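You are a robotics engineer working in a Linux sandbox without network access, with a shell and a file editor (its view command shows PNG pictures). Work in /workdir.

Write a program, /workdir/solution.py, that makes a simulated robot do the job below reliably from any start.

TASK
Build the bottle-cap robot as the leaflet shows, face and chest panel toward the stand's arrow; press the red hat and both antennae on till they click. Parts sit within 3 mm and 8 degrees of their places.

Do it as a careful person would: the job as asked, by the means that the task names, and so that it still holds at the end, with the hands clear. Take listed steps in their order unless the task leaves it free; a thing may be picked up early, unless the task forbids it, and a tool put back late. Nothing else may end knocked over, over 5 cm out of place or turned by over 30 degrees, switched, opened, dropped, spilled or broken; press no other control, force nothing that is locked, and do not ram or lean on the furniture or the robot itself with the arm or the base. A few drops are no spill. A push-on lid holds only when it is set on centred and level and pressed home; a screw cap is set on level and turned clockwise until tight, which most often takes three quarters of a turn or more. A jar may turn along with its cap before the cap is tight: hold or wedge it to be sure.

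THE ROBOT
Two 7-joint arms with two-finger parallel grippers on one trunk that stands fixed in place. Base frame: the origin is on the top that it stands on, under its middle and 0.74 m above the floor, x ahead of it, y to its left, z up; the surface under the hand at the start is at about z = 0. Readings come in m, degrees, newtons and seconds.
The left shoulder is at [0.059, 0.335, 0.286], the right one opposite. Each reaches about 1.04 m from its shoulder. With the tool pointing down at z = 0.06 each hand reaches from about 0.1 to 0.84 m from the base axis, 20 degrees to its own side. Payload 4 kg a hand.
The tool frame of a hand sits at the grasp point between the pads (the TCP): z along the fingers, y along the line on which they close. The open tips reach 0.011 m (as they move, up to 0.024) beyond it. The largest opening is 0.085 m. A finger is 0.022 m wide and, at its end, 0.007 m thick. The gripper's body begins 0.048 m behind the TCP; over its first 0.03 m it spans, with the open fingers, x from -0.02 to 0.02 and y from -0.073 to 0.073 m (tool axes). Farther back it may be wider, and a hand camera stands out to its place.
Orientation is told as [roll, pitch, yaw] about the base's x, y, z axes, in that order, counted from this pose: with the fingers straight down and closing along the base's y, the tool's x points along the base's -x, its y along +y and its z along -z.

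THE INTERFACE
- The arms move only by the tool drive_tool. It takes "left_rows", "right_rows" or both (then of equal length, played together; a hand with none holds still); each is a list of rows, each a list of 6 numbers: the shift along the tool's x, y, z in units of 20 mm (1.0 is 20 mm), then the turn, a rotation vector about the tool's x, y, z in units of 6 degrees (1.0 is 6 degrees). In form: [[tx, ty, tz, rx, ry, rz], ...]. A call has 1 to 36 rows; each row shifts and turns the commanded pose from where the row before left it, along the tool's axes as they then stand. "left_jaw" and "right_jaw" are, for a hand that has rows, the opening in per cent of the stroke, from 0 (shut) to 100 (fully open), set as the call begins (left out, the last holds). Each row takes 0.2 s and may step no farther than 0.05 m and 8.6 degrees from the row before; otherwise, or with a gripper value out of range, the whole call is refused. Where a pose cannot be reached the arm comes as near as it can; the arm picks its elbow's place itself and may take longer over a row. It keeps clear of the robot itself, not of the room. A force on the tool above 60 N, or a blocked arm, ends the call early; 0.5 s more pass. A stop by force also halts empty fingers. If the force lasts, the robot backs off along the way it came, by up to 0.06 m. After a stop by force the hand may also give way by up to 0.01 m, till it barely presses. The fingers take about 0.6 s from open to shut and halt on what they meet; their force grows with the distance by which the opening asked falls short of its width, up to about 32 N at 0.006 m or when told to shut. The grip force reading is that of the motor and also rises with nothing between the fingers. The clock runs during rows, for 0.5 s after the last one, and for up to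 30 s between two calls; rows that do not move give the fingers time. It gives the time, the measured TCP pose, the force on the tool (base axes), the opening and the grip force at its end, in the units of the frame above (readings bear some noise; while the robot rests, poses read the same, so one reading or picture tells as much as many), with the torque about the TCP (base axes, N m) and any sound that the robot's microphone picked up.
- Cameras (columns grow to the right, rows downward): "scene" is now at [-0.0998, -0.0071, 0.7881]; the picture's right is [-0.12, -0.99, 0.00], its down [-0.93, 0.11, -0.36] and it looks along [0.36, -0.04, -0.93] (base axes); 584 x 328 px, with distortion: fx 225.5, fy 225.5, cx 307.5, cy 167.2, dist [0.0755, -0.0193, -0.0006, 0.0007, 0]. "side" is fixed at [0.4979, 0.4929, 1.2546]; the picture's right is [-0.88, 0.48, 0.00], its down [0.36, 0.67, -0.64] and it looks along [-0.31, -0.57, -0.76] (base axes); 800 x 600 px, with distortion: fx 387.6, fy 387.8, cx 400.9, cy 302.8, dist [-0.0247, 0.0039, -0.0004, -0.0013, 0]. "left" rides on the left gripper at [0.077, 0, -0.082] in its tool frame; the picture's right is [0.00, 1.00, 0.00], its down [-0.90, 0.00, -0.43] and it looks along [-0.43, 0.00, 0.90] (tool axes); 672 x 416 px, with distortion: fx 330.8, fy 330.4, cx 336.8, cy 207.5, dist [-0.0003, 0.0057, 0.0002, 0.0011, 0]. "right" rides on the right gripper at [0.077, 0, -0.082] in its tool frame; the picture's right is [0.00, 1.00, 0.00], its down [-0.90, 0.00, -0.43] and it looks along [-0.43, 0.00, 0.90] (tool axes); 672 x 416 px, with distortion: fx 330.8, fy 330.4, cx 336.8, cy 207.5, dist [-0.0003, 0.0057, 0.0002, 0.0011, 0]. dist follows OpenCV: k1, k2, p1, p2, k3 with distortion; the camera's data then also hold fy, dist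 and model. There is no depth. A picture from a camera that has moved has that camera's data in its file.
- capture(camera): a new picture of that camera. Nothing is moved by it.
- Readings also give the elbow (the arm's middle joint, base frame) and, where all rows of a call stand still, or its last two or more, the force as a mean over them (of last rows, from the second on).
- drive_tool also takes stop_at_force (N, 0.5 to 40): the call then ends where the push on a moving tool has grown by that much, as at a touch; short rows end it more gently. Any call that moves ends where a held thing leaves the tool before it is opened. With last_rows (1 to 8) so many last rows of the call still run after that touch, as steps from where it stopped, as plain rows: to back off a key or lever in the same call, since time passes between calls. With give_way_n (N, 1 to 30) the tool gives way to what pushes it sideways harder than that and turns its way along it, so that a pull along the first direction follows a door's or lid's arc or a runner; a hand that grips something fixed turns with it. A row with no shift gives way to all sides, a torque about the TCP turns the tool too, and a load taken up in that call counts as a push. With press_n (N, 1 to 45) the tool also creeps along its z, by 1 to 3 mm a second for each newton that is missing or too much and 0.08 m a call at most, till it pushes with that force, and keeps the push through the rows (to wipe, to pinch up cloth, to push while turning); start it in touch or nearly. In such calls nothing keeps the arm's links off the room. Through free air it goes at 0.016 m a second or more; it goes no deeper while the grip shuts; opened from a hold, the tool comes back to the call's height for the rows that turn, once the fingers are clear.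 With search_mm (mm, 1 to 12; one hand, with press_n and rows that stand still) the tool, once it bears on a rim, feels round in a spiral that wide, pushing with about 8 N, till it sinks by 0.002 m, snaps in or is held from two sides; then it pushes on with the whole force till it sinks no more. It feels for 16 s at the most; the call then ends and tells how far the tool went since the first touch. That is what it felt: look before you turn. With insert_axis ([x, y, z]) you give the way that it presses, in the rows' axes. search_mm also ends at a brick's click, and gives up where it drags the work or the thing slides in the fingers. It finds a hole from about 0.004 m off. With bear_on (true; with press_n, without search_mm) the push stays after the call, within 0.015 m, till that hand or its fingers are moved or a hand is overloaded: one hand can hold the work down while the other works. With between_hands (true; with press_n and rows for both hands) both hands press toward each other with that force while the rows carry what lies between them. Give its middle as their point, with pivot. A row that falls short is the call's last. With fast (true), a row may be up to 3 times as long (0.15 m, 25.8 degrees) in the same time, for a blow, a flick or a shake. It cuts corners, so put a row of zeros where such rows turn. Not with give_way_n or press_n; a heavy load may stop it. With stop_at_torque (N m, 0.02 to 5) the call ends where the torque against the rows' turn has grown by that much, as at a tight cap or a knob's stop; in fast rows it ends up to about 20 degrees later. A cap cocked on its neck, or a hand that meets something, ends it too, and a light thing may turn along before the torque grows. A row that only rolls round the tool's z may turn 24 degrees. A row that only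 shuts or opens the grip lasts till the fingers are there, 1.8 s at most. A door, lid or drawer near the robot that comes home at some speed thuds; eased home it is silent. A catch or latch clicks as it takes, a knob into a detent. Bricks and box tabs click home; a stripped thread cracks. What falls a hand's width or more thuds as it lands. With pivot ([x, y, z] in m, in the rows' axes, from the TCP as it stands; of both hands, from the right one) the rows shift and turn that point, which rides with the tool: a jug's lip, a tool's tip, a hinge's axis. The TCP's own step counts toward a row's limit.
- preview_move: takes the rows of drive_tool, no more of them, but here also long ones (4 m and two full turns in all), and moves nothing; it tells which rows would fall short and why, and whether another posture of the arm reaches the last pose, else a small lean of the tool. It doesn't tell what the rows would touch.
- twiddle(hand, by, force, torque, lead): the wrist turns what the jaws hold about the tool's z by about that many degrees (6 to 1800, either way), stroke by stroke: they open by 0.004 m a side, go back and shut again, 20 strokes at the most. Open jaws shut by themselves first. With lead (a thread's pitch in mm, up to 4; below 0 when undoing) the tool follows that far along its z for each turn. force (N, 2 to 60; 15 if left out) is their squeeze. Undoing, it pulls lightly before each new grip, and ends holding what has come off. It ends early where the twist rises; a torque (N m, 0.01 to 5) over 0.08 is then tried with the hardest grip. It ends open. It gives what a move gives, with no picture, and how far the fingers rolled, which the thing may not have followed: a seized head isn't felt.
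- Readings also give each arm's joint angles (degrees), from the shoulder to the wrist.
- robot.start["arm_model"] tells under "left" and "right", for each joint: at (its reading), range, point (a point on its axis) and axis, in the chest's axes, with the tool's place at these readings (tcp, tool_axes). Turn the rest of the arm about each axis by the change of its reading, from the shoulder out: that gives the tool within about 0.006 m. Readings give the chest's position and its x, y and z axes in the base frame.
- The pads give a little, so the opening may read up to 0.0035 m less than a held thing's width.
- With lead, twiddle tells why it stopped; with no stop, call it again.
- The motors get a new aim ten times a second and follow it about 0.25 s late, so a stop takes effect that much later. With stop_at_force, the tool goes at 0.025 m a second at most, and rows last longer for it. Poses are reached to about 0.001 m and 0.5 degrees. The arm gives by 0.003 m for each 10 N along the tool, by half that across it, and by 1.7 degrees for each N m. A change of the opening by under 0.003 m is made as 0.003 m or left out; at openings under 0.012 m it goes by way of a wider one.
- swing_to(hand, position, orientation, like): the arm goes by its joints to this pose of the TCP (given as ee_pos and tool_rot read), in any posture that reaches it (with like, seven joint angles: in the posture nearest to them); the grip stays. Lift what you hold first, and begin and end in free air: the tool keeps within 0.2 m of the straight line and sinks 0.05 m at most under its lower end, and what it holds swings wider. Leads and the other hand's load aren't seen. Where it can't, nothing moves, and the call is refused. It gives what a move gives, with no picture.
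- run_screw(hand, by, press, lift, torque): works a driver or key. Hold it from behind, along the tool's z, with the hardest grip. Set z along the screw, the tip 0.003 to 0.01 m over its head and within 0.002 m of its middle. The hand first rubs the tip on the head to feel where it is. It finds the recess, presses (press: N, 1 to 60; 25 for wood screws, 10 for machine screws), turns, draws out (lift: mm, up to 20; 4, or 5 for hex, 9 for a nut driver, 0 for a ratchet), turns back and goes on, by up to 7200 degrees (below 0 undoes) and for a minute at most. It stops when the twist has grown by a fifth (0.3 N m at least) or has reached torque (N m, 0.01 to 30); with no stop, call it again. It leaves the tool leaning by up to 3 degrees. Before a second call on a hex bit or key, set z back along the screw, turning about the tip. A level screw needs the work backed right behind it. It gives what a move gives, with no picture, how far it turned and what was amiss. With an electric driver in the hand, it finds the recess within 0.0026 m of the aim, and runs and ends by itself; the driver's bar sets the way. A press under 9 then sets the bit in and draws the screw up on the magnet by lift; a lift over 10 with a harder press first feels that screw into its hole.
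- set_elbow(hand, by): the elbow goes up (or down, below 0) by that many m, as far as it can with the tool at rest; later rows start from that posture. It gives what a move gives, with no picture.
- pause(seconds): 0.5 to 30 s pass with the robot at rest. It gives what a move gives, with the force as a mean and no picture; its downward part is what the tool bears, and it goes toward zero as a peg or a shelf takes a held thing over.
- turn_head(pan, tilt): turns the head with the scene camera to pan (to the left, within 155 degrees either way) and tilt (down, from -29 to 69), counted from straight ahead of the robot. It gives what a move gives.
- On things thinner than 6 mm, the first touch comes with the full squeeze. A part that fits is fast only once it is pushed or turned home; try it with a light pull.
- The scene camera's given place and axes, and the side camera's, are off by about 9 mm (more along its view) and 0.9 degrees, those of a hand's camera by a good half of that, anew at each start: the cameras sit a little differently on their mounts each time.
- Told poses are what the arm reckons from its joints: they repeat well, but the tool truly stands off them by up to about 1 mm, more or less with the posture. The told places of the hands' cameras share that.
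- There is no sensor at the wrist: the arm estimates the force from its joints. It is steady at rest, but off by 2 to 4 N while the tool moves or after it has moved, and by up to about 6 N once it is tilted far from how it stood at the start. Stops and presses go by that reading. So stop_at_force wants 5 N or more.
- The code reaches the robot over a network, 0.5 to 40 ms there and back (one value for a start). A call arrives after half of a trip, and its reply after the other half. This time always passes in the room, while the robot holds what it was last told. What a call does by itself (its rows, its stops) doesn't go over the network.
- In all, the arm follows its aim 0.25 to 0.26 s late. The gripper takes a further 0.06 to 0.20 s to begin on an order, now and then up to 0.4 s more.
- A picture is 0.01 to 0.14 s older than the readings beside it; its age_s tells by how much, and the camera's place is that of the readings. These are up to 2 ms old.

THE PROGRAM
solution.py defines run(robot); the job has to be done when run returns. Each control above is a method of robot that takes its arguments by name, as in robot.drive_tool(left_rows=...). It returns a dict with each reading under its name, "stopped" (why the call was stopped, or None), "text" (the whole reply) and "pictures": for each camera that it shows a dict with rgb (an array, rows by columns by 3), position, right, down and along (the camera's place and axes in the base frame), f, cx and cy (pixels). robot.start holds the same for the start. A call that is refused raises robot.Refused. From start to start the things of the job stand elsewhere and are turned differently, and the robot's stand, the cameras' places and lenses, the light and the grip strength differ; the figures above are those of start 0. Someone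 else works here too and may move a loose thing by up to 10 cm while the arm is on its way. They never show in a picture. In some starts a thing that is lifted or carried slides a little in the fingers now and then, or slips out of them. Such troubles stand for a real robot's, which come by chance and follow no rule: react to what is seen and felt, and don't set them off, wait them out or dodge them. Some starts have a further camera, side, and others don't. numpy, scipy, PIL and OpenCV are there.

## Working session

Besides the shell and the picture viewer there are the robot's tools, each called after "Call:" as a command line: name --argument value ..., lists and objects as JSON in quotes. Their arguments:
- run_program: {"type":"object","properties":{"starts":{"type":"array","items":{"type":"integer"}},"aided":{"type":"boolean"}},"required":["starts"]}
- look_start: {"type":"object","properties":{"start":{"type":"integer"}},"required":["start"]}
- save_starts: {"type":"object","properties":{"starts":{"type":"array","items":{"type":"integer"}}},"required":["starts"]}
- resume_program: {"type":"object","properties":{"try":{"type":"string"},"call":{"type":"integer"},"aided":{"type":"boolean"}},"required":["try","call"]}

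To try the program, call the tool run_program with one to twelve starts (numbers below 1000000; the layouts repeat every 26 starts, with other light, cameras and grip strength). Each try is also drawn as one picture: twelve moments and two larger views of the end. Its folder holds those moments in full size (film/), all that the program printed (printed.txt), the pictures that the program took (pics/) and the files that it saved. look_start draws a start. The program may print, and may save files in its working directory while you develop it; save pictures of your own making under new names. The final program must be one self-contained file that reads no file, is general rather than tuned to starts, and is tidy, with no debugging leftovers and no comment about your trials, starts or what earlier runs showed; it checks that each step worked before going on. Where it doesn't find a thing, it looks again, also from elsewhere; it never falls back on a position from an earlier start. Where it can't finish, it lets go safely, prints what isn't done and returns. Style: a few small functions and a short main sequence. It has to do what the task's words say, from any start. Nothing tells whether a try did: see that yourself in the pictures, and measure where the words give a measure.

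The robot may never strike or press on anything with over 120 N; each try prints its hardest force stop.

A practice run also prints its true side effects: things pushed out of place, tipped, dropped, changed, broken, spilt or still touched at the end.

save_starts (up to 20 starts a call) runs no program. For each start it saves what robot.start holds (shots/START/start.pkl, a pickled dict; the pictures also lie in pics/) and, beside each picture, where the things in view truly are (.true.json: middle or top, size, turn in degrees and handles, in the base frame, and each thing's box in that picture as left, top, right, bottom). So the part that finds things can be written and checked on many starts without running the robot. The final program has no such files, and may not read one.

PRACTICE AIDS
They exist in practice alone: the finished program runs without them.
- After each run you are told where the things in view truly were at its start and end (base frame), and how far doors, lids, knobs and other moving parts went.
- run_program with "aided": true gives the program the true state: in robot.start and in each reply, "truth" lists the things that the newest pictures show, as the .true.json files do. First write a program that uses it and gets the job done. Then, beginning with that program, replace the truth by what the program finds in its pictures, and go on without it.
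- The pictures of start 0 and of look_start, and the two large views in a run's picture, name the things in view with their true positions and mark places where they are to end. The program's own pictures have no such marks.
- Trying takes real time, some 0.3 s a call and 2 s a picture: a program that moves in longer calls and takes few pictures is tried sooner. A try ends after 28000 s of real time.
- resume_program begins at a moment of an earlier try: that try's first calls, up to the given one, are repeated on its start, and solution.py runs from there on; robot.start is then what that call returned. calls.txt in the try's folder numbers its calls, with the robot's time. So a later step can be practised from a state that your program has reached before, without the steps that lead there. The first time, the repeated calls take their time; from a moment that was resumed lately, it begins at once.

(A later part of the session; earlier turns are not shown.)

```bash
cd /workdir && cat src/c_vision.py src/d_arm.py
```

```text
# ---------------------------------------------------------------- seeing

HUES = {'red': (0, 12, 0.5), 'orange': (25, 10, 0.55), 'yellow': (46, 8, 0.6), 'green': (125, 28, 0.3),
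        'blue': (221, 14, 0.45), 'purple': (277, 20, 0.33), 'wood': (34, 14, 0.22)}   # hue, its spread, least saturation
Edges = namedtuple('Edges', 'points found normal offset weight size')


def colour_cast(rgb):
    """The colour of the bright, dull surfaces in a picture, at unit brightness."""
    smooth = cv2.blur(rgb.astype(np.float32), (5, 5))
    _, saturation, value = cv2.split(cv2.cvtColor(smooth, cv2.COLOR_RGB2HSV))
    bright = (value >= np.percentile(value, 45)) & (value <= max(245, np.percentile(value, 55)))
    white = np.median(smooth[bright & (saturation <= np.median(saturation[bright]))], axis=0)
    return white / white.max()


def colour_maps(rgb):
    """For each colour, how much each pixel looks like it, from 0 to 255."""
    hue, saturation, value = cv2.split(cv2.cvtColor(np.maximum(cv2.GaussianBlur(rgb, (0, 0), 0.7), 0.004), cv2.COLOR_RGB2HSV))
    maps = {colour: ramp(abs((hue - middle + 180) % 360 - 180), spread + 6, spread - 2) * ramp(saturation, least - 0.12, least + 0.03)
            for colour, (middle, spread, least) in HUES.items()}
    maps['white'] = ramp(saturation, 0.28, 0.12) * ramp(value, 0.25, 0.45)
    maps['black'] = ramp(value, 0.6, 0.35) * ramp(saturation * value / (value + 0.05), 0.38, 0.22)
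    maps['spot'] = ramp(value / cv2.dilate(value * maps['white'] + 0.01, np.ones((25, 25))), 0.7, 0.5)
    maps['hole'] = np.full_like(value, 0.5)
    return {colour: cv2.convertScaleAbs(like, alpha=255) for colour, like in maps.items()}


def sample(image, pixels):
    pixels = pixels.astype(np.float32)
    return cv2.remap(image, pixels[..., 0], pixels[..., 1], cv2.INTER_LINEAR, borderMode=cv2.BORDER_CONSTANT)


class Shot:
    """A picture of a hand camera, free of distortion and colour cast."""

    def __init__(self, picture, arm):
        self.arm, self.tool = arm, arm.tool
        self.focal, self.centre = np.array([picture['f'], picture['fy']]), np.array([picture['cx'], picture['cy']])
        lens = np.array([[picture['f'], 0, picture['cx']], [0, picture['fy'], picture['cy']], [0, 0, 1]])
        self.size = picture['rgb'].shape[1::-1]
        grid = cv2.initUndistortRectifyMap(lens, np.array(picture['dist'], float), None, lens, self.size, cv2.CV_32FC1)
        rgb = cv2.remap(picture['rgb'].astype(np.float32), *grid, cv2.INTER_CUBIC, borderMode=cv2.BORDER_REPLICATE)
        rgb /= np.median(arm.casts, axis=0).astype(np.float32)
        self.rgb = rgb / np.float32(np.percentile(rgb.max(2), 75))
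        self.maps = colour_maps(self.rgb)
        self.hand = [Placed(fingers(round(arm.opening)), arm.tool), *arm.burden(arm.tool)]

    @property
    def camera(self):
        return self.tool @ self.arm.mount

    def in_hand(self):
        """The same picture, with the tool's frame for the world's."""
        shot = copy.copy(self)
        shot.tool, shot.hand = np.eye(4), [Placed(self.hand[0].shape, np.eye(4))]
        return shot

    def pixels(self, points, camera=None):
        seen = apply(inv(self.camera if camera is None else camera), points)
        return seen[..., :2] / np.maximum(seen[..., 2:], 1) * self.focal + self.centre

    def shows(self, points, others):
        """Which points lie in the picture, hidden neither by the hand nor by the other things."""
        pixels, eye = self.pixels(points), self.camera[:3, 3]
        free = ((pixels > 3) & (pixels < np.subtract(self.size, 4))).all(1)
        rays = unit(points - eye)
        for thing, grow in [(part, 1.5) for part in self.hand] + [(other, 0.5) for other in others]:
            middle = thing.middle - eye
            near = free & (middle @ middle - (rays @ middle) ** 2 < (thing.shape.radius + grow) ** 2)
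            if near.any():
                free[near] = ~thing.shape.hides(apply(thing.back, eye), apply(thing.back, points[near]), grow)
        return free


def expect(shape, pose, shot, others):
    """The outline that a picture should show: its samples, their pixels, outward normals and lengths."""
    index, rim = shape.outline(apply(inv(pose), shot.camera[:3, 3]))
    shown = shot.shows(apply(pose, shape.points[index]), others)
    index, rim = index[shown], rim[shown]
    at, ahead, out = (shot.pixels(apply(pose, shape.points[index] + 0.1 * way))
                      for way in (0, shape.along[index], unit(shape.face_a[index] + shape.face_b[index])))
    normal = unit(ahead - at)[:, ::-1] * (1, -1)
    normal *= np.where(((out - at) * normal).sum(1, keepdims=True) < 0, -1, 1)
    size = np.minimum(norm(ahead - at, axis=1) * shape.length[index, 0] * 10 / 3, 2.5) * np.where(rim, 1, 0.4)
    return index, rim, at, normal, size


def colour_match(colours, shot, pixels):
    """How much each row of pixels looks like that row's colour."""
    like = np.zeros(pixels.shape[:2])
    for colour in set(colours):
        like[colours == colour] = sample(shot.maps[colour], pixels[colours == colour])
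    return like / 255


def find_edges(shape, pose, shot, reach, others):
    """Looks across the expected outline, up to reach pixels, for the picture's edges."""
    index, rim, at, normal, size = expect(shape, pose, shot, others)
    if len(index) < 4:
        return None
    steps = np.arange(-reach - 2, reach + 2.1, 0.5)
    lines = at[:, None] + steps[:, None] * normal[:, None]
    profile = sum(sample(shot.rgb, lines + k * normal[:, None, ::-1] * (1, -1)) for k in (-1, 0, 1)) / 3
    slope = norm(profile[:, 5:-3] - profile[:, 3:-5], axis=2)
    like = colour_match(shape.colour[index], shot, lines)
    fitting = (0.15 + like[:, :-8]) * np.where(rim[:, None], 1.25 - like[:, 8:], 0.25 + like[:, 8:])
    peak = np.pad((slope[:, 1:-1] >= slope[:, :-2]) & (slope[:, 1:-1] > slope[:, 2:]), ((0, 0), (1, 1)))
    merit = np.sqrt(slope) * fitting * peak * np.exp(-0.8 * (steps[4:-4] / reach) ** 2)
    rows, best = np.arange(len(index)), np.clip(merit.argmax(1), 1, merit.shape[1] - 2)
    before, top, after = (slope[rows, best + k] for k in (-1, 0, 1))
    offset = steps[4:-4][best] + 0.25 * np.clip((before - after) / np.minimum(before - 2 * top + after, -1e-9), -2, 2)
    weight = ramp(top, 0.015, 0.07) * ramp(fitting[rows, best], 0.1, 0.55) * peak[rows, best]
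    return Edges(shape.points[index], at + offset[:, None] * normal, normal, offset, weight, size)


def misses(edges, pixels, reach):
    """Weighted distances of the pixels from the edges that were found."""
    trust = edges.weight * edges.size / (1 + (3 * edges.offset / reach) ** 2)
    return ((pixels - edges.found) * edges.normal).sum(1) * np.sqrt(trust)


def improve(misfit, guess):
    """One Gauss-Newton step."""
    now = misfit(guess)
    slopes = np.array([misfit(guess + step) - now for step in np.eye(len(guess)) * 1e-4]).T / 1e-4
    return guess - np.linalg.lstsq(slopes, now, rcond=None)[0]


def fit(shape, pose, shots, doubt, others=(), reaches=(8, 6, 4, 3, 2, 2)):
    """Moves a pose onto the pictures.

    doubt tells how far it may be off along and about the world's axes: six numbers, or a row of six for each way.
    """
    middle, ways = shift(*apply(pose, shape.middle)), np.diag(doubt) if np.ndim(doubt) == 1 else doubt
    rest, change = inv(middle) @ pose, np.zeros(len(ways))
    for reach in reaches:
        found = [(shot, find_edges(shape, pose, shot, reach, others)) for shot in shots]

        def misfit(x):
            trial = middle @ twist(x @ ways) @ rest
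            return np.concatenate([x, *[misses(e, shot.pixels(apply(trial, e.points)), reach) for shot, e in found if e]])
        change = improve(misfit, change)
        pose = middle @ twist(change @ ways) @ rest
    return pose


def support(shape, pose, shots, others=()):
    """For each picture, the lengths of outline that it bears out, give or take a pixel or two, and that it should show."""
    lengths = np.zeros((len(shots), 2))
    for row, edges in zip(lengths, (find_edges(shape, pose, shot, 4, others) for shot in shots)):
        if edges:
            pull = edges.normal.T * edges.weight * edges.size * np.exp(-(edges.offset / 3) ** 2)
            rest = edges.offset - edges.normal @ np.linalg.solve(pull @ edges.normal + 2 * np.eye(2), pull @ edges.offset)
            row[:] = edges.size @ (edges.weight * np.exp(-(rest / 1.5) ** 2)), edges.size.sum()
    return lengths


def evidence(lengths):
    borne, due = lengths.sum(0)
    return (borne - 0.4 * due) / np.sqrt(due + 10)


def confirmed(lengths, times=1):
    return ((lengths[:, 0] > 0.45 * lengths[:, 1]) & (lengths[:, 0] > 6)).sum() >= times and evidence(lengths) > 0


def doubt_at_rest(pose):
    """A thing that stands on the table is level; one that lies may lean on something."""
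    return np.array([10, 10, 3, 0.3, 0.3, 15] if abs(pose[2, 2]) > 0.99 else [10, 10, 5, 12, 12, 20])


def patches(shot, colour, height, least, most, others):
    """Middles of the patches of a colour that have the right area if they lie at that height."""
    _, _, stats, middles = cv2.connectedComponentsWithStats(shot.maps[colour] // 128)
    rays = np.c_[(middles[1:] - shot.centre) / shot.focal, np.ones(len(middles) - 1)] @ shot.camera[:3, :3].T
    depths = (height - shot.camera[2, 3]) / np.minimum(rays[:, 2], -1e-6)
    points = shot.camera[:3, 3] + depths[:, None] * rays
    areas = stats[1:, 4] * depths ** 2 / shot.focal.prod() / norm(rays, axis=1)
    points = points[(least < areas) & (areas < most) & (abs(points[:, :2] - (240, 0)) < (320, 800)).all(1)]
    return points[shot.shows(points, others)]


def likeness(shape, pose, shot, slips):
    """How sharply the colours end at the outline, with the pose shifted by each of the slips."""
    index, rim, at, normal, size = expect(shape, pose, shot, ())
    middle = apply(pose, shape.middle)
    at = at[:, None] + shot.pixels(middle + slips) - shot.pixels(middle)
    across = normal[:, None] * shot.focal[0] * shape.radius / norm(middle - shot.camera[:3, 3])
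    contrast = sum(side * colour_match(shape.colour[index], shot, at - side * depth * across)
                   for depth, side in product((0.04, 0.1), (1, -1)))
    return (size * rim) @ contrast


def guesses(kind, rests, shot, others):
    """Rough poses of a kind of thing that a picture suggests."""
    steps = np.linspace(-1, 1, 3 if kind.round else 9) * (0.08 if kind.round else 0.25) * kind.shape.radius
    slips = np.array(list(product(steps, steps, [0])))
    for (colour, seed, least, most), rest in product(kind.seeds, rests):
        seed = apply(rest, seed)
        yaws = [0] if kind.round and abs(rest[2, 2]) > 0.99 else range(0, 360, 15 if kind.round else 8)
        for x, y, _ in patches(shot, colour, seed[2] + 2, least, most, others):
            poses = [shift(x, y) @ turn('z', yaw) @ shift(-seed[0], -seed[1], 2) @ rest for yaw in yaws]
            scores = np.array([likeness(kind.shape, pose, shot, slips) for pose in poses])
            which, slip = np.unravel_index(scores.argmax(), scores.shape)
            best = shift(*slips[slip]) @ poses[which]
            yield best
            if not kind.round:
                yield shift(*2 * apply(best, kind.shape.middle)[:2]) @ turn('z', 180) @ best


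def pattern(pose, shots, others):
    """Above 0 if the front of the body or head at this pose is patterned, below 0 if it is plain."""
    points, total = apply(pose, FRONT), 0
    for shot in shots:
        sight = apply(inv(pose), shot.camera[:3, 3]) - FRONT.mean((0, 1))
        if sight[1] < 0 and shot.shows(points.reshape(-1, 3), others).mean() > 0.95:
            shades = np.log(abs(sample(shot.rgb, shot.pixels(points))[..., 0]) + 0.02)
            total += -sight[1] ** 3 / norm(sight) ** 7 * (min(abs(np.diff(shades)).mean(), 0.1) - 0.05)
    return total


def face_first(thing, shots, others):
    """The body or head, turned so that the side with the pattern is its front."""
    if thing.kind.round:
        return thing
    return Thing(thing.kind, max((thing.pose, thing.pose @ turn('z', 180)), key=lambda pose: pattern(pose, shots, others)))


def alike(a, b):
    axes = [2] if a.kind.round else [1, 2]
    return norm(a.middle - b.middle) < 6 and norm(a.pose[:3, axes] - b.pose[:3, axes], axis=0).max() < 0.25


def detect(kind, shots, others=(), times=2, fallen=False):
    """Things of a kind that at least so many pictures show, each with its evidence."""
    found, tried, plain = [], [], []
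    for shot in shots:
        for pose in guesses(kind, kind.landings() if fallen else kind.rests, shot, [*others, *plain]):
            guess = Thing(kind, fit(kind.shape, pose, [shot], doubt_at_rest(pose), others, (12, 8, 5, 3)))
            if confirmed(support(kind.shape, guess.pose, [shot], others)) and not any(alike(guess, thing) for thing in tried):
                thing = Thing(kind, fit(kind.shape, guess.pose, shots, doubt_at_rest(pose), others))
                lengths = support(kind.shape, thing.pose, shots, others)
                tried.append(thing)
                if confirmed(lengths, times) and abs(thing.pose[2, 2] - pose[2, 2]) < 0.5:
                    found.append((evidence(lengths), thing))
                    if lengths[:, 0].sum() > 0.62 * lengths[:, 1].sum():
                        plain.append(thing)
    return sorted(found, key=lambda pair: -pair[0])


def calibrate(arm, sightings):
    """Finds how the camera really sits on the hand, from (picture, pose of the stand in it) pairs."""
    stand, mount = sightings[-1][1], arm.mount
    found = [(shot, find_edges(STAND.shape, pose, shot, 2, ())) for shot, pose in sightings]
    doubt = np.array([10, 10, 10, 1, 1, 1] + [30, 30, 1e3, 0.1, 0.1, 10] + [0.4] * 3 * len(found))

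    def misfit(x):
        pose = stand @ twist(x[6:12])
        views = [misses(e, shot.pixels(apply(pose, e.points), shift(*sway) @ shot.tool @ mount @ twist(x[:6])), 2)
                 for (shot, e), sway in zip(found, x[12:].reshape(-1, 3))]
        return np.concatenate([x / doubt, pose[2, :2] / 0.002, [pose[2, 3] / 0.1], *views])
    change = np.zeros(len(doubt))
    for _ in range(4):
        change = improve(misfit, change)
    arm.mount = mount @ twist(change[:6])
    return stand @ twist(change[6:12])


# ---------------------------------------------------------------- one arm

LINKS = (0, 420.8, 0, 314.3, 0, 309.5, 0)
JOINT_LIMITS = np.array([168, 120, 168, 143, 115, 112, 168])
PARKED = np.array([0, -30, 0, 88, 0, 22, 0])
DOWN = turn('y', 180)
UPPER_ARM = blank(lathe((52, -LINKS[1]), (76, -30), (76, 50), sides=12), pitch=20)
FOREARM = blank(lathe((52, -LINKS[3]), (60, -30), (60, 50), sides=12), pitch=20)


def hand(tool, opening):
    return [Placed(shape, tool) for shape in (fingers(round(opening)), PALM, WRIST)]


class Arm:
    """An arm with its gripper and camera. A held thing's pose is in the tool's frame."""

    def __init__(self, robot, side):
        self.robot, self.side = robot, side
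        self.signs = np.array([1, 1, -1, 1, -1, 1, -1]) if side == 'right' else np.array([-1, 1, 1, 1, 1, 1, 1])
        self.shoulder = np.array([60, -330 * self.signs[0], 285.7])
        self.held, self.width, self.pick, self.clicked = None, 0, None, False
        self.read(robot.start)
        self.aim = self.tool
        picture = robot.start['pictures'][side]
        camera = shift(*1000 * np.array(picture['position']))
        camera[:3, :3] = Rotation.from_matrix(np.c_[picture['right'], picture['down'], picture['along']]).as_matrix()
        self.mount = inv(self.tool) @ camera
        self.casts = [colour_cast(picture['rgb'])]

    def read(self, reply):
        self.tool = shift(*1000 * np.array(reply[self.side + '_ee_pos'])) @ turn('xyz', reply[self.side + '_tool_rot']) @ DOWN
        self.joints = np.array(reply[self.side + '_joint angles'])
        self.opening = 1000 * reply[self.side + '_opening']
        self.load = reply[self.side + '_force'][2]
        self.clicked |= any(line.startswith('heard') and ('snap' in line or 'click' in line) for line in reply['text'].split('\n'))

    def frames(self, joints):
        """The poses at the end of each link; the last is the tool's."""
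        frames = [shift(*self.shoulder)]
        for axis, angle, length in zip('zyzyzyz', joints * self.signs + (0, 0, 0, 0, 0, 0, 180), LINKS):
            frames.append(frames[-1] @ turn(axis, angle) @ shift(z=length))
        return frames

    def solve(self, tool):
        """The joint angles for a tool pose, elbow up."""
        upper, fore, hand = LINKS[1::2]
        x, y, z = apply(tool, (0, 0, -hand)) - self.shoulder
        bend = np.arccos(np.clip((x * x + y * y + z * z - upper ** 2 - fore ** 2) / (2 * upper * fore), -1, 1))
        lift = np.arctan2(np.hypot(x, y), z) - np.arctan2(fore * np.sin(bend), upper + fore * np.cos(bend))
        bearing, lift, bend = np.degrees([np.arctan2(y, x), lift, bend])
        wrist = turn('ZY', (bearing, lift + bend)).T @ tool
        roll, pitch, spin = np.degrees([np.arctan2(wrist[1, 2], wrist[0, 2]), np.arccos(np.clip(wrist[2, 2], -1, 1)),
                                        np.arctan2(-wrist[2, 1], wrist[2, 0])])
        if abs(roll) > 130:
            roll, pitch, spin = roll % 360 - 180, -pitch, spin % 360 - 180
        return np.array([bearing, lift, 0, bend, roll, pitch, spin]) * self.signs

    def strain(self, tool):
        """A cost for nearing the joints' limits; infinite beyond them."""
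        joints = self.solve(tool)
        spare = min(*(JOINT_LIMITS - abs(joints)), joints[3] - 20, abs(joints[5]) - 8)
        return np.inf if spare < 0 else max(0, 1 - spare / 15) ** 2 + abs(joints[4]) / 200

    def burden(self, tool):
        return [Thing(self.held.kind, tool @ self.held.pose)] if self.held else []

    def bulk(self, joints, opening):
        """The placed shapes of the arm, from the fingers to the shoulder."""
        frames = self.frames(joints)
        return [*hand(frames[-1], opening), Placed(FOREARM, frames[4]), Placed(UPPER_ARM, frames[2])]

    def settle(self, reply, aim):
        """Takes in a reply, and notices a held part that has gone."""
        self.read(reply)
        self.aim = self.tool if reply['stopped'] else aim
        if self.held and self.opening < self.width - 5:
            name, self.held = self.held.kind.name, None
            raise Snag(f'the {name} slipped out of the fingers')

    def swing(self, end, stride=55):
        """Goes to the given joint angles, in arcs short enough to stay near their chords."""
        for joints in np.linspace(self.joints, end, 2 + int(abs(end - self.joints)[:6].max() // stride))[1:]:
            tool = self.frames(joints)[-1]
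            angles = Rotation.from_matrix((tool @ DOWN)[:3, :3]).as_euler('xyz', degrees=True)
            try:
                reply = self.robot.swing_to(hand=self.side, position=(tool[:3, 3] / 1000).tolist(),
                                            orientation=angles.tolist(), like=joints.tolist())
            except self.robot.Refused as refusal:
                if stride < 15:
                    raise Barred(f'the {self.side} arm will not go there: {refusal}')
                return self.swing(end, stride / 2)
            self.settle(reply, tool)
            if norm(self.tool[:3, 3] - tool[:3, 3]) > 10:
                raise Snag(f'the {self.side} arm was held up')

    def push(self, tool, speed, **options):
        """Aims along a straight line at speed (mm/s); gives the distance by which the tool fell short."""
        way, rotation = tool[:3, 3] - self.aim[:3, 3], between(self.aim, tool)
        count = int(np.clip(np.ceil(max(norm(way) / (0.2 * speed), norm(rotation) / 6)), 1, 36))
        axes = [(self.aim @ twist([0, 0, 0, *rotation * k / count]))[:3, :3] for k in range(count)]
        rows = [(np.r_[way @ now / 20, rotation / 6] / count).tolist() for now in axes]
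        self.settle(self.robot.drive_tool(**{self.side + '_rows': rows}, **options), tool)
        return norm(self.tool[:3, 3] - tool[:3, 3])

    def glide(self, tool, speed=120):
        """A straight move through free air."""
        for _ in range(3):
            if self.push(tool, speed) < 2.5:
                return
            self.aim = self.tool
        raise Barred(f'the {self.side} arm fell short')

    def feel(self, tool):
        """A slow move that ends at a touch. The force reading is noisy, so a touch has to be felt twice."""
        short = np.inf
        for _ in range(4):
            before, short = short, self.push(tool, 25, stop_at_force=8)
            if short < 2 or before - short < 2:
                break
        return short

    def jaws(self, opening):
        if opening:
            self.held = None
        reply = self.robot.drive_tool(**{self.side + '_rows': [[0] * 6] * 3, self.side + '_jaw': float(min(100, opening / 0.85))})
        self.settle(reply, self.aim)

    def look(self):
        self.settle(self.robot.pause(seconds=0.5), self.aim)
        picture = self.robot.capture(camera=self.side)['pictures'][self.side]
        if len(self.casts) < 9:
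            self.casts.append(colour_cast(picture['rgb']))
        return Shot(picture, self)
```

```bash
cd /workdir && cat src/f_plan.py src/z_dev.py; cat lg.sh vw.py dev.py mkres.py ed.py build.sh
```

```text
# ---------------------------------------------------------------- choosing grips

Hold = namedtuple('Hold', 'cost tool opening')
Plan = namedtuple('Plan', 'cost thing arm grip take put')
NO_HOLD, NO_PLAN = Hold(np.inf, None, None), Plan(np.inf, *[None] * 5)
FAIR_COST = 9


def by_cost(options):
    return sorted(options, key=lambda option: option[0])


def spins(kind, pose):
    """(cost, pose) pairs for the turns of a part about its axis that leave it the same."""
    if not kind.round:
        return [(0, pose)]
    if abs(pose[2, 2]) > 0.9:
        return [(0, pose @ turn('z', angle)) for angle in range(0, 360, 15)]
    down = np.degrees(np.arctan2(-pose[2, 1], -pose[2, 0]))
    return [(abs(angle) / 15, pose @ turn('z', down + angle)) for angle in range(-45, 46, 15)]


def best_hold(bench, arm, grip, places, floor, but=None, limit=np.inf):
    """The best way to have a grip on a part at one of the (cost, pose) places, coming from above."""
    options, obstacles = [], bench.obstacles(arm, but)
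    for cost, pose in places:
        tool = pose @ grip.pose
        if cost < limit and tool[2, 2] < 0.1 and bottom(hand(tool, grip.width)) > floor + 0.3:
            cost += max(arm.strain(raised(tool, lift)) for lift in (0, 40, 90))
            cost += poor_view(tool)
            cost += 2 * sum(norm(tool[:3, 3] - t[:3, 3]) < 20 and norm(between(tool, t)) < 20 for t in bench.failed)
            options += [Hold(cost + extra, tool, grip.width + slack) for slack, extra in ((14, 0), (8, 0.7), (4, 2))]
    best = NO_HOLD
    for option in by_cost(options):
        if option.cost >= min(best.cost, limit):
            break
        room = clearance(hand(option.tool, option.opening) + hand(option.tool, grip.width)[:1], obstacles, 6, 0.5)
        forearms = (arm.bulk(arm.solve(raised(option.tool, lift)), 0)[3] for lift in (0, 90))
        if room > 0.5 and clearance(forearms, obstacles, 16, 15) > 15:
            best = by_cost([best, option._replace(cost=option.cost + (6 - room) ** 2 / 10)])[0]
    return best


def best_arm(bench, options, places, but=None):
    """The arm that best has one of the grips at one of the places, and its hold."""
    holds = [(best_hold(bench, arm, grip, [(cost + grip.cost, pose) for cost, pose in places], 0, but), arm)
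             for arm, grip in product(bench.arms, options)]
    hold, arm = min(holds, key=lambda pair: pair[0].cost)
    if hold.cost == np.inf:
        raise Lost('neither hand can get at the head')
    return arm, hold


def takes(bench, thing, grips, limit=np.inf):
    """The ways to take a part, as plans that still lack its setting down."""
    plans = []
    for grip, arm in product(grips, bench.arms):
        cost = grip.cost + norm(thing.middle - arm.shoulder) / 300
        take = best_hold(bench, arm, grip, spins(thing.kind, thing.pose), thing.low[2], thing, limit - cost)
        if take.cost < np.inf:
            plans.append(Plan(cost + take.cost, thing, arm, grip, take, None))
    return plans


def best_plan(bench, plans, places):
    """The best of the plans, completed by setting the part at one of the places."""
    best = NO_PLAN
    for plan in by_cost(plans):
        if plan.cost < best.cost:
            put = best_hold(bench, plan.arm, plan.grip, places, TRAY_FLOOR, plan.thing, best.cost - plan.cost)
            best = by_cost([best, plan._replace(cost=plan.cost + put.cost, put=put)])[0]
    return best


def seats(step, seat):
    return [(drop / 10, pose) for drop in step.drops for _, pose in spins(step.kind, raised(seat, drop))]


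def clear_spots(bench, thing, rests):
    """The part, laid at free places on the two trays in all directions."""
    places = [bench.scenery[0].pose @ shift(x, y) for y, x in product((20, 50), (-40, 30, -100, 100))]
    places += [shift(*bench.cap_tray + (0, y)) for y in (0, -40)]
    for place, laid, yaw in product(places, [Placed(thing.shape, rest) for rest in rests], range(0, 360, 45)):
        there = Thing(thing.kind, place @ turn('z', yaw) @ shift(*-laid.middle[:2], TRAY_FLOOR - laid.low[2]) @ laid.pose)
        if clearance([there], bench.things(thing)) > 15:
            yield there


def best_stop(bench, plans, stops, grips, places):
    """The best of the plans to lay a part down at one of the stops; its cost includes going on from there to the places."""
    best = NO_PLAN
    for there in stops:
        plan = best_plan(bench, plans, spins(there.kind, raised(there.pose, 1)))
        if plan.cost < np.inf:
            after = best_plan(bench, takes(bench, there, grips, 8), places).cost
            best = by_cost([best, plan._replace(cost=min(after, 12) + plan.cost / 2 + 1)])[0]
            if best.cost < FAIR_COST:
                break
    return best


def way_round(bench, thing, places):
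    """A plan to lay a part down where it can be taken well, or at least where it can be stood up."""
    kind, stops = thing.kind, list(clear_spots(bench, thing, thing.kind.rests[:1]))
    plans = by_cost(takes(bench, thing, [*kind.grips, *kind.rescues]))[:8]
    best = best_stop(bench, plans, stops, kind.grips, places)
    if best.cost < np.inf:
        return best
    upright = [(0, raised(there.pose, 1)) for there in stops]
    return best_stop(bench, plans, clear_spots(bench, thing, kind.falls), kind.rescues, upright)


def way_out(bench, thing):
    """How to drag a part to where it can be taken: (cost, arm, first tool pose, stroke, the part afterwards)."""
    kind, others, best = thing.kind, bench.things(), (np.inf,)
    top, axis = thing.skin[thing.skin[:, 2] > thing.high[2] - 1].mean(0), unit(thing.pose[:3, 2] * (1, 1, 0))
    top[2], snug = thing.high[2], min(clearance([thing], others), 0)
    for length, bearing in product((10, 18), range(0, 360, 20)):
        way = apply(turn('z', bearing), (length, 0, 0))
        path = [Thing(kind, shift(*way * part) @ thing.pose) for part in (0.3, 0.6, 1)]
        rolled = (way - axis * (way @ axis)) * (kind.round and abs(thing.pose[2, 2]) < 0.9)
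        if clearance(path, others) < snug - 0.5:
            continue
        costs = [plan.cost for plan in takes(bench, path[-1], [*kind.grips, *kind.rescues], 9)]
        after = min(costs, default=20 - clearance(path[-1:], others, 10))
        for arm, grip in product(bench.arms, POKES):
            first = shift(*top - rolled / 2) @ turn('z', bearing)
            holds = [best_hold(bench, arm, grip, [(0, shift(*(way + rolled) * part) @ first)], 0) for part in (0, 0.5, 1)]
            cost = after + grip.cost + max(hold.cost for hold in holds) / 2 + norm(rolled) / 6
            best = by_cost([best, (cost, arm, holds[0].tool, way + rolled, path[-1])])[0]
    return best




# ---- development only
import pickle as _pk, time as _tm, sys as _sys, traceback as _tb
np.set_printoptions(suppress=True, precision=2, linewidth=200)
_LOG = []; _ST = {'bench': None, 't': 0, 'calls': 0}
def _b(T, mid=(0, 0, 0)):
    v = T[:3, 0] if abs(T[2, 2]) > .9 else T[:3, 2]
    return '%s yaw %.1f tilt %.1f' % (apply(T, mid).round(1), np.degrees(np.arctan2(v[1], v[0])), np.degrees(np.arccos(np.clip(T[2, 2], -1, 1))))
_F = []
def _w(*a):
    if not _F: _F.append(open('log.txt', 'w'))
    print(*a, file=_F[0], flush=True)
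def _p(*a): _w('[%d %.0fs #%d]' % (_ST['calls'], _ST['t'], len(_LOG)), *a)
def _dump(ts): return [(t.kind.name, t.pose.copy()) for t in ts]
def _wrap(owner, name, after=None, before=None):
    old = getattr(owner, name) if not isinstance(owner, dict) else owner[name]
    def new(*a, **k):
        if before: before(*a, **k)
        r = old(*a, **k)
        if after: after(r, *a, **k)
        return r
    if isinstance(owner, dict): owner[name] = new
    else: setattr(owner, name, new)
def _shot(_, shot, picture, arm):
    b = _ST['bench']; shot.n = len(_LOG)
    pic = {k: v for k, v in picture.items() if k != 'rgb'}; pic['png'] = cv2.imencode('.png', picture['rgb'])[1]
    stack = [f.name for f in _tb.extract_stack() if f.name not in ('new', '_shot', '<listcomp>', 'look')][-5:]
    _LOG.append(dict(pic=pic, side=arm.side, tool=arm.tool.copy(), opening=arm.opening, mount=arm.mount.copy(), casts=list(arm.casts), call=_ST['calls'],
                     held=_dump([arm.held]) if arm.held else [], loose=_dump(b.loose), built=_dump(b.built), stack=stack))
_wrap(Shot, '__init__', _shot)
_wrap(Bench, '__init__', lambda r, b, *a: _ST.update(bench=b))
def _reviewed(r, b, shots, wanted=None):
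    _p('review', [s.n for s in shots], wanted and wanted.name, 'missing', [k.name for k in PARTS if b.missing(k)], 'tray', _b(b.scenery[0].pose)[:32])
    for t in b.loose:
        if (not wanted and len(shots) > 9) or t.kind is wanted:
            l = support(t.kind.shape, t.pose, shots, b.things(t)); _w('      ', t.kind.name, _b(t.pose, t.kind.shape.middle), 'sup %.2f/%.0f' % (l[:, 0].sum() / (l[:, 1].sum() + 1e-9), l[:, 1].sum()))
_wrap(Bench, 'review', _reviewed)
_wrap(globals(), 'calibrate', lambda r, arm, s: _p('calibrated', arm.side, len(s), arm.mount[:3, 3], 'stand', _b(r)))
_wrap(Bench, 'survey', lambda r, b: _p('tray', _b(b.scenery[0].pose)))
_wrap(Snag, '__init__', lambda r, e, *a: _p('SNAG', *a))
def _sup(shape, pose, shots, others=()):
    l = support(shape, pose, shots, others); return ' '.join('%.2f/%.0f' % (a / (b + 1e-9), b) for a, b in l)
def _located(r, b, shots):
    _p('locate', [s.n for s in shots], [k.name for k in r])
    for t in b.built:
        if t.kind in PLAY: _w('      ', t.kind.name, _b(t.pose), _sup(t.shape, t.pose, shots, b.things(t)))
_wrap(Bench, 'locate', _located)
def _rel(a, b): return '%s %s' % ((inv(a) @ b)[:3, 3].round(1), between(a, b).round(1))
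def _held(r, arm, shot):
    if not r: return _p('held not seen')
    m = r.shape.middle; d = r.pose @ arm.held.back
    _p('held moved', (r.middle - arm.held.middle).round(1), between(np.eye(4), d).round(1), _sup(r.shape, r.pose, [shot.in_hand()]))
_wrap(globals(), 'as_held', _held)
_wrap(globals(), 'take', lambda r, b, plan: _p('taken, opening %.1f' % plan.arm.opening),
      lambda b, plan: _p('TAKE', plan.thing.kind.name, plan.arm.side, 'cost %.1f' % plan.cost, _b(plan.thing.pose, plan.thing.shape.middle), 'tilt %.0f/%.0f' % tuple(np.degrees(np.arccos(-t.tool[2, 2])) for t in (plan.take, plan.put)), 'w %.1f open %.1f' % (plan.grip.width, plan.take.opening)))
_wrap(globals(), 'way_out', lambda r, b, t: _p('DRAG', t.kind.name, _b(t.pose, t.shape.middle), r[0], r[3:4]))
_wrap(globals(), 'lay_down', None, lambda b, arm, put=None: _p('LAY DOWN'))
_wrap(globals(), 'do', None, lambda b, step: _p('==== STEP', len(b.built), step.kind.name))
_wrap(globals(), 'press', lambda r, arm, force: _p('pressed', arm.clicked, arm.tool[:3, 3]))
_wrap(Arm, 'push', lambda r, arm, tool, speed, **k: (k or speed == 10) and _p('  push short %.1f' % r, (arm.tool[:3, 3] - tool[:3, 3]).round(1), 'z %.1f load %.1f open %.1f' % (arm.tool[2, 3], arm.load, arm.opening)))
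def _inplace(r, b, step, shots, thing=None):
    shape, seat, others = step.kind.shape, b.seat(step), b.things(thing)
    pose = fit(shape, seat, shots, np.array([2, 2, 1, 1, 1, 5]), others)
    _p('in place', r, [s.n for s in shots], _rel(seat, pose), _sup(shape, pose, shots, others))
_wrap(globals(), 'in_place', _inplace)
class _Spy:
    def __init__(s, robot): s._r = robot; s.start = robot.start; s.Refused = robot.Refused; s.trace = []
    def __getattr__(s, name):
        def call(**k):
            r = getattr(s._r, name)(**k)
            _ST['calls'] += 1; _ST['t'] = r.get('time', _ST['t'])
            heard = [l for l in r['text'].split('\n') if l.startswith('heard')]
            if heard or r['stopped']: _p('   ', name, heard, r['stopped'])
            s.trace.append((name, k, {a: v for a, v in r.items() if a != 'pictures'}))
            return r
        return call
def _traced(job):
    def run(robot):
        spy = _Spy(robot); t = _tm.process_time()
        try: job(spy)
        except Exception: _w(_tb.format_exc()); print('EXCEPTION')
        _p('END cpu %.0f pictures %d' % (_tm.process_time() - t, len(_LOG)))
        _pk.dump(dict(shots=_LOG, trace=spy.trace, built=_dump(_ST['bench'].built), mounts={a.side: a.mount for a in _ST['bench'].arms}, scenery=[t.pose for t in _ST['bench'].scenery]), open('log.pkl', 'wb'))
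    return run
#!/bin/bash
# lg.sh run from to : log lines of steps from..to
awk -v a=$2 -v b=${3:-$2} '/==== STEP/{s=$6} s>=a && s<=b' runs/$1/log.txt | cut -c1-${W:-150} | uniq
"""vw.py out run:n[:mode] ... ; mode h = zoom on held, f = full, sN = zoom on seat of step N"""
from dev import *
logs={}; ims=[]; SZ=int(os.environ.get('SZ',400))
for a in sys.argv[2:]:
    r,n,*m=a.split(':'); n=int(n); m=m[0] if m else 'f'
    L=logs.get(r) or logs.setdefault(r,Log(r)); sh=L.shot(n); b=L.state(n); e=L.e[n]
    if m=='h':
        t=things_of(e['held'])[0]; im=zoom(sh,t.shape,e['tool']@t.pose,SZ,2.0)
    elif m[0]=='s':
        st=STEPS[int(m[1:])-1]; im=zoom(sh,st.kind.shape,b.seat(st),SZ,1.8)
    else:
        im=draw(sh,[(t.shape,t.pose) for t in b.loose+b.built]+[(t.shape,e['tool']@t.pose) for t in things_of(e['held'])] if m=='f' else [])[::-1,::-1].copy()
    cv2.putText(im,a,(4,14),0,.45,(0,0,255),1); ims.append(im)
sheet(ims,'v/%s.png'%sys.argv[1],int(os.environ.get('COLS',4 if ims[0].shape[0]==ims[0].shape[1] else 2)))
"""offline helpers"""
import sys,glob,pickle,time,json,os,types
import numpy as np,cv2
np.set_printoptions(suppress=True,precision=2,linewidth=200)
def source(): return ''.join(open(f).read() for f in sorted(glob.glob('/workdir/src/[a-y]_*.py')))
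S=types.ModuleType('S'); sys.modules['S']=S
open('/tmp/S.py','w').write(source()); exec(compile(source(),'/tmp/S.py','exec'),S.__dict__)
globals().update({k:v for k,v in S.__dict__.items() if not k.startswith('__')})
class Fake:
    def __init__(s,start): s.start=start
def draw(shot,things,scale=1,colour=(255,255,0)):
    im=cv2.resize(np.clip(shot.rgb*190,0,255).astype(np.uint8),None,fx=scale,fy=scale,interpolation=cv2.INTER_CUBIC)[...,::-1].copy()
    for shape,T in things:
        i,rim=shape.outline(apply(inv(T),shot.camera[:3,3]))
        for u,v in (shot.pixels(apply(T,shape.points[i]))+.5)*scale-.5:
            if abs(u)<1e4 and abs(v)<1e4: cv2.circle(im,(int(round(u)),int(round(v))),1 if scale>2.5 else 0,colour,-1)
    return im
def zoom(shot,shape,T,size=450,pad=1.25):
    c=shot.pixels(apply(T,shape.corners)); ww=max(np.ptp(c,axis=0).max()*pad,40); c=(c.max(0)+c.min(0))/2; sc=size/ww
    return cv2.getRectSubPix(draw(shot,[(shape,T)],sc),(size,size),tuple(map(float,np.round(c*sc))))[::-1,::-1].copy()
def sheet(ims,out,cols=3):
    ims=list(ims)
    while len(ims)%cols: ims.append(ims[0]*0)
    cv2.imwrite(out,np.vstack([np.hstack(ims[k:k+cols]) for k in range(0,len(ims),cols)]))
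def tilt(T): return np.degrees(np.arccos(np.clip(T[2,2],-1,1)))
def brief(T,mid=(0,0,0)):
    v=T[:3,0] if T[2,2]>.9 else T[:3,2]
    return '%s yaw %.1f tilt %.1f'%(apply(T,mid).round(1),np.degrees(np.arctan2(v[1],v[0])),tilt(T))
KINDS=[STAND,TRAY,WIDE_CAP,BLUE_LEG,ORANGE_LEG,NECK,BODY,HEAD,HAT,ARM,ANTENNA]
TRUE={'robot stand':STAND,'wide bottle cap':WIDE_CAP,'blue leg piece':BLUE_LEG,'orange leg piece':ORANGE_LEG,'bottle cap':NECK,'robot body':BODY,'robot head':HEAD,'toothpaste cap':HAT,'robot arm':ARM,'antenna':ANTENNA}
BYNAME={k.name:k for k in KINDS}
def things_of(l): return [Thing(BYNAME[n],p) for n,p in l]
class Log:
    def __init__(s,name):
        s.dir=sorted(glob.glob('/workdir/runs/%s*'%name))[-1]; d=pickle.load(open(s.dir+'/log.pkl','rb')); s.d=d; s.e=d['shots']; s.trace=d['trace']
        s.no=int(s.dir.split('start')[-1]); s.start=pickle.load(open('/workdir/shots/%d/start.pkl'%(s.no%26),'rb'))
        s.bench=Bench(Fake(s.start)); s.arms={a.side:a for a in s.bench.arms}
        for e in s.e: s.arms[e['side']].mount=e['mount']
        s.cache={}
        if 'mounts' in d:
            for k,m in d['mounts'].items(): s.arms[k].mount=m
            if d['scenery']: s.bench.scenery=around_tray(d['scenery'][0])
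        else:
            for k,r in (('right',range(8,13)),('left',range(13,18))): calibrate(s.arms[k],[(s.shot(n),detect(STAND,[s.shot(n)],times=1)[0][1].pose) for n in r])
    def shot(s,n):
        if n not in s.cache:
            e=s.e[n]; a=s.arms[e['side']]; a.tool=e['tool']; a.opening=e['opening']; a.casts=e['casts']; a.held=(things_of(e['held']) or [None])[0]
            s.cache[n]=Shot(dict(e['pic'],rgb=cv2.imdecode(e['pic']['png'],1)),a); a.held=None
        return s.cache[n]
    def state(s,n): s.bench.loose=things_of(s.e[n]['loose']); s.bench.built=things_of(s.e[n]['built']); return s.bench
"""mkres.py RUN step [extra code]: build a solution that resumes at the beginning of a step; prints the call number"""
import sys,re,pickle,base64,subprocess,glob
d=glob.glob('/workdir/runs/%s'%sys.argv[1])[0]; log=pickle.load(open(d+'/log.pkl','rb'))
call,n=map(int,re.search(r'\[(\d+) \d+s #(\d+)\] ==== STEP %s '%sys.argv[2],open(d+'/log.txt').read()).groups())
e=log['shots'][n]; L=lambda l:[(k,p.tolist()) for k,p in l]
import numpy as np
st=dict(ct=np.mean([p[:2,3] for k,p in log['shots'][19]['loose'] if 'cap' in k or 'leg' in k],axis=0).tolist(),loose=L(e['loose']),built=L(e['built']),tray=log['scenery'][0].tolist(),mounts={k:m.tolist() for k,m in log['mounts'].items()},
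        casts={s:[c.tolist() for c in [x for x in log['shots'] if x['side']==s][-1]['casts']] for s in ('left','right')},wall=max([450]+[p[1,3]+190 for k,p in log['shots'][18]['loose']]))
open('/tmp/res.py','w').write('''
_STATE = %r
def _survey(b):
    by = {k.name: k for k in PARTS + [STAND]}
    b.loose, b.built = ([Thing(by[k], np.array(p)) for k, p in _STATE[w]] for w in ('loose', 'built'))
    b.scenery = around_tray(np.array(_STATE['tray'])); b.wall = side_wall(float(_STATE['wall'])); b.ceiling = 14; b.cap_tray = np.array(_STATE['ct'])
    for a in b.arms: a.mount = np.array(_STATE['mounts'][a.side]); a.casts = [np.array(c) for c in _STATE['casts'][a.side]]
Bench.survey = _survey
_run, _do = run, do
def do(b, step):
    if [s is step for s in STEPS].index(True) + 1 >= len(b.built): _do(b, step)
def run(robot):
    robot.start = dict(robot.pause(seconds=0.5)); robot.start['pictures'] = {s: robot.capture(camera=s)['pictures'][s] for s in ('left', 'right')}
    _run(robot)
%s
'''%({**st,'wall':float(st['wall'])},sys.argv[3] if len(sys.argv)>3 else ''))
subprocess.run(['./build.sh','/tmp/res.py']); print('resume at call',call)
def _f(f): return f if '/' in f else '/workdir/src/'+f+('' if f.endswith('.py') else '.py')
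def sub(f,a,b):
    f=_f(f)
    s=open(f).read(); assert s.count(a)==1,(f,a,s.count(a)); open(f,'w').write(s.replace(a,b))
def span(f,a,z,b):
    """replace from a up to (not including) z"""
    f=_f(f)
    s=open(f).read(); assert s.count(a)==1,(f,a,s.count(a)); i=s.index(a); j=s.index(z,i+1) if z else len(s); open(f,'w').write(s[:i]+b+s[j:])
#!/bin/bash
# build.sh [extra file]: development build
cd /workdir; cat src/[a-y]_*.py src/z_dev.py $1 > solution.py; echo "run = _traced(run)" >> solution.py; python3 -m py_compile solution.py
```

```bash
cd /workdir && ./lg.sh 022_start42 13 14 | head -150
```

```text
[547 798s #123] ==== STEP 13 antenna
[547 798s #123] TAKE antenna left cost 5.9 [ 278.9 -252.1    8.6] yaw -152.3 tilt 91.2 tilt 1/90 w 11.6 open 25.6
[560 816s #126] review [123, 124, 125] antenna missing [] tray [ 292.2 -274.1    1.1] yaw -93.1
       antenna [ 280.1 -253.8   12. ] yaw -152.4 tilt 88.5 sup 0.87/251
       antenna [ 223.2 -244.2   11.9] yaw -46.4 tilt 88.2 sup 0.92/141
[562 818s #126]   push short 0.5 [ 0.4  0.  -0.2] z 31.1 load 1.2 open 25.2
[564 821s #126] taken, opening 11.6
[573 834s #128] held moved [ 0.3 -0.   0.1] [-0.  -0.7  0. ] 0.92/57
[578 839s #129] locate [126, 127, 128] ['stand', 'head']
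       stand [259.7  37.3  -4.3] yaw -147.8 tilt 0.1 0.97/8 0.99/10 0.00/0
       body [258.1  37.2  78.9] yaw -147.5 tilt 0.2 0.36/85 0.00/0 0.00/0
       head [262.2  40.1 157.8] yaw -147.9 tilt 0.2 0.56/24 0.62/104 0.99/16
[578 839s #129] held moved [0.2 0.1 0.1] [ 0.2 -0.9 -0.3] 0.92/58
[581 842s #129]   push short 0.2 [ 0.1 -0.2  0. ] z 210.3 load 0.0 open 11.6
[582 843s #129]   push short 0.2 [ 0.1 -0.   0.2] z 208.5 load 0.5 open 11.6
[583 844s #129]   push short 1.8 [ 0.4 -0.3  1.7] z 208.0 load 4.5 open 11.6
[584 845s #129]   push short 3.4 [ 0.8 -0.4  3.3] z 207.6 load 8.9 open 11.6
[585 846s #129]   push short 5.2 [ 0.7 -0.4  5.1] z 207.4 load 11.0 open 11.6
[586 847s #129]     drive_tool ['heard: snap'] None
[586 847s #129]   push short 6.3 [ 0.2 -0.3  6.3] z 206.6 load 13.5 open 11.6
[587 848s #129] pressed True [294.6  64.4 207.4]
[594 853s #131] locate [129, 130] ['stand', 'head']
       stand [260.   36.3  -4.3] yaw -147.8 tilt 0.1 0.00/0 0.99/12
       body [258.5  36.2  78.9] yaw -147.5 tilt 0.2 0.00/0 0.38/110
       head [261.6  38.1 157.2] yaw -146.6 tilt 0.1 0.55/63 0.65/101
[594 853s #131] in place True [129, 130] [-0.   0.1 -0.1] [-0.2  0.3 -0.6] 0.78/62 0.86/24
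[594 853s #131] ==== STEP 14 antenna
[607 889s #134] review [131, 132, 133] antenna missing [] tray [ 292.4 -272.9   -0.1] yaw -93.1
       antenna [ 223.  -244.3    8.8] yaw -46.2 tilt 90.3 sup 0.77/182
[607 889s #134] DRAG antenna [ 223.  -244.3    8.8] yaw -46.2 tilt 90.3 9.382456153355843 (array([-15.21,  -5.  ,   0.  ]),)
[613 910s #134]     drive_tool [] stopped in row 8 (left hand): the force on the tool changed by as much as was asked; the commanded pose now lies on 
[613 910s #134]   push short 7.1 [ 0.2 -0.6  7.1] z 39.5 load 0.5 open 0.0
[614 912s #134]     drive_tool [] stopped in row 2 (left hand): the force on the tool changed by as much as was asked; the commanded pose now lies on 
[614 912s #134]   push short 7.2 [ 0.1 -0.4  7.2] z 39.6 load 1.3 open 0.0
[615 914s #134]   push short 2.4 [ 0.6 -1.3  1.9] z 39.5 load 5.6 open 0.0
[616 919s #134] TAKE antenna right cost 11.1 [ 213.  -244.3    8.8] yaw -46.2 tilt 90.3 tilt 45/45 w 11.6 open 25.6
[629 961s #137] review [134, 135, 136] antenna missing [] tray [ 292.2 -274.8    0.4] yaw -93.2
       antenna [ 218.5 -248.1   10.9] yaw -43.1 tilt 89.4 sup 0.79/177
[629 961s #137] SNAG the antenna is not where it was
[630 962s #137] TAKE antenna left cost 11.9 [ 218.5 -248.1   10.9] yaw -43.1 tilt 89.4 tilt 14/15 w 11.6 open 19.6
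[644 1000s #140] review [137, 138, 139] antenna missing [] tray [ 291.8 -274.     1. ] yaw -93.4
       antenna [ 218.2 -246.9   11.7] yaw -43.4 tilt 89.8 sup 0.85/214
[646 1002s #140]   push short 0.4 [ 0.2 -0.3 -0.2] z 33.0 load 1.2 open 20.0
[648 1005s #140] taken, opening 11.6
[648 1005s #140] LAY DOWN
[653 1019s #140]   push short 0.8 [ 0.2 -0.   0.8] z 33.4 load 1.3 open 11.6
[655 1022s #140] TAKE antenna left cost 6.6 [ 317.9 -176.2   12.1] yaw 131.9 tilt 90.3 tilt 45/45 w 11.6 open 25.6
[668 1040s #143] review [140, 141, 142] antenna missing [] tray [ 291.6 -273.8    1.5] yaw -93.3
       antenna [ 319.8 -176.2   12. ] yaw 134.4 tilt 90.2 sup 0.90/190
[670 1042s #143]   push short 0.7 [ 0.2  0.4 -0.6] z 31.5 load 0.6 open 25.6
[672 1045s #143] taken, opening 11.6
[681 1058s #145] held moved [-0.  -0.1  0. ] [ 0.2 -0.1 -0. ] 0.89/50
[684 1060s #146] locate [143, 144, 145] ['stand']
       stand [265.7  39.6  -4.1] yaw -146.2 tilt 0.1 0.00/0 0.00/0 0.77/13
       body [264.2  39.5  79.2] yaw -145.9 tilt 0.2 0.00/0 0.31/21 0.15/128
       head [267.3  41.5 157.4] yaw -145.0 tilt 0.1 0.23/139 0.24/158 0.20/160
[695 1079s #149] SNAG the head is not where it was
[701 1087s #151] held moved [-0. -0.  0.] [ 0.2 -0.2  0.4] 0.88/49
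[704 1090s #152] locate [149, 150, 151] []
       stand [263.8  33.    6.3] yaw -148.0 tilt 0.4 0.00/0 0.00/0 0.03/10
       body [262.4  32.5  89.5] yaw -147.7 tilt 0.5 0.00/0 0.01/18 0.04/117
       head [265.6  34.  167.8] yaw -146.8 tilt 0.3 0.08/129 0.12/145 0.06/169
[714 1108s #155] SNAG the head is not where it was
[720 1116s #157] held moved [-0. -0.  0.] [ 0.1 -0.4  0.5] 0.89/49
[723 1118s #158] locate [155, 156, 157] ['stand']
       stand [258.3  35.5   6.1] yaw -145.6 tilt 0.4 0.00/0 0.00/0 0.84/10
       body [256.9  35.   89.4] yaw -145.3 tilt 0.5 0.00/0 0.16/17 0.13/99
       head [260.   36.6 167.6] yaw -144.4 tilt 0.3 0.10/129 0.09/145 0.08/171
[733 1137s #161] SNAG the head is not where it was
[739 1145s #163] held moved [-0. -0.  0.] [ 0.1 -0.2  0.5] 0.88/49
[742 1148s #164] locate [161, 162, 163] []
       stand [264.3  32.9   6.3] yaw -147.9 tilt 0.4 0.00/0 0.00/0 0.03/10
       body [262.9  32.3  89.6] yaw -147.6 tilt 0.5 0.00/0 0.01/18 0.04/121
       head [266.1  33.8 167.8] yaw -146.8 tilt 0.3 0.07/129 0.08/145 0.06/168
[752 1166s #167] SNAG the head is not where it was
[758 1174s #169] held moved [ 0. -0.  0.] [-0.  -0.3  0.5] 0.89/49
[761 1176s #170] locate [167, 168, 169] ['stand']
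       stand [257.6  34.4   6.5] yaw -145.9 tilt 0.4 0.00/0 0.00/0 0.80/11
       body [256.2  33.9  89.8] yaw -145.6 tilt 0.5 0.00/0 0.15/17 0.14/101
       head [259.3  35.5 168. ] yaw -144.7 tilt 0.3 0.07/127 0.11/144 0.11/172
[771 1194s #173] SNAG the head is not where it was
[777 1203s #175] held moved [ 0. -0.  0.] [-0.  -0.3  0.6] 0.89/49
[780 1205s #176] locate [173, 174, 175] []
       stand [264.2  32.5   6.5] yaw -148.0 tilt 0.4 0.00/0 0.00/0 0.02/10
       body [262.7  32.   89.7] yaw -147.7 tilt 0.5 0.00/0 0.01/18 0.04/118
       head [266.   33.5 168. ] yaw -146.8 tilt 0.3 0.07/130 0.08/145 0.04/168
[790 1223s #179] SNAG the head is not where it was
[796 1232s #181] held moved [ 0. -0.  0.] [-0.1 -0.3  0.5] 0.89/49
[799 1234s #182] locate [179, 180, 181] []
       stand [264.7  33.    6.4] yaw -147.9 tilt 0.4 0.00/0 0.00/0 0.02/10
       body [263.2  32.5  89.7] yaw -147.6 tilt 0.5 0.00/0 0.01/18 0.02/114
       head [266.5  34.  167.9] yaw -146.8 tilt 0.3 0.07/130 0.06/145 0.04/169
[809 1252s #185] SNAG the head is not where it was
[809 1252s #185] LAY DOWN
[813 1262s #185]   push short 0.7 [ 0.1 -0.3 -0.7] z 31.7 load 1.1 open 11.6
[818 1273s #185] END cpu 112 pictures 185
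```

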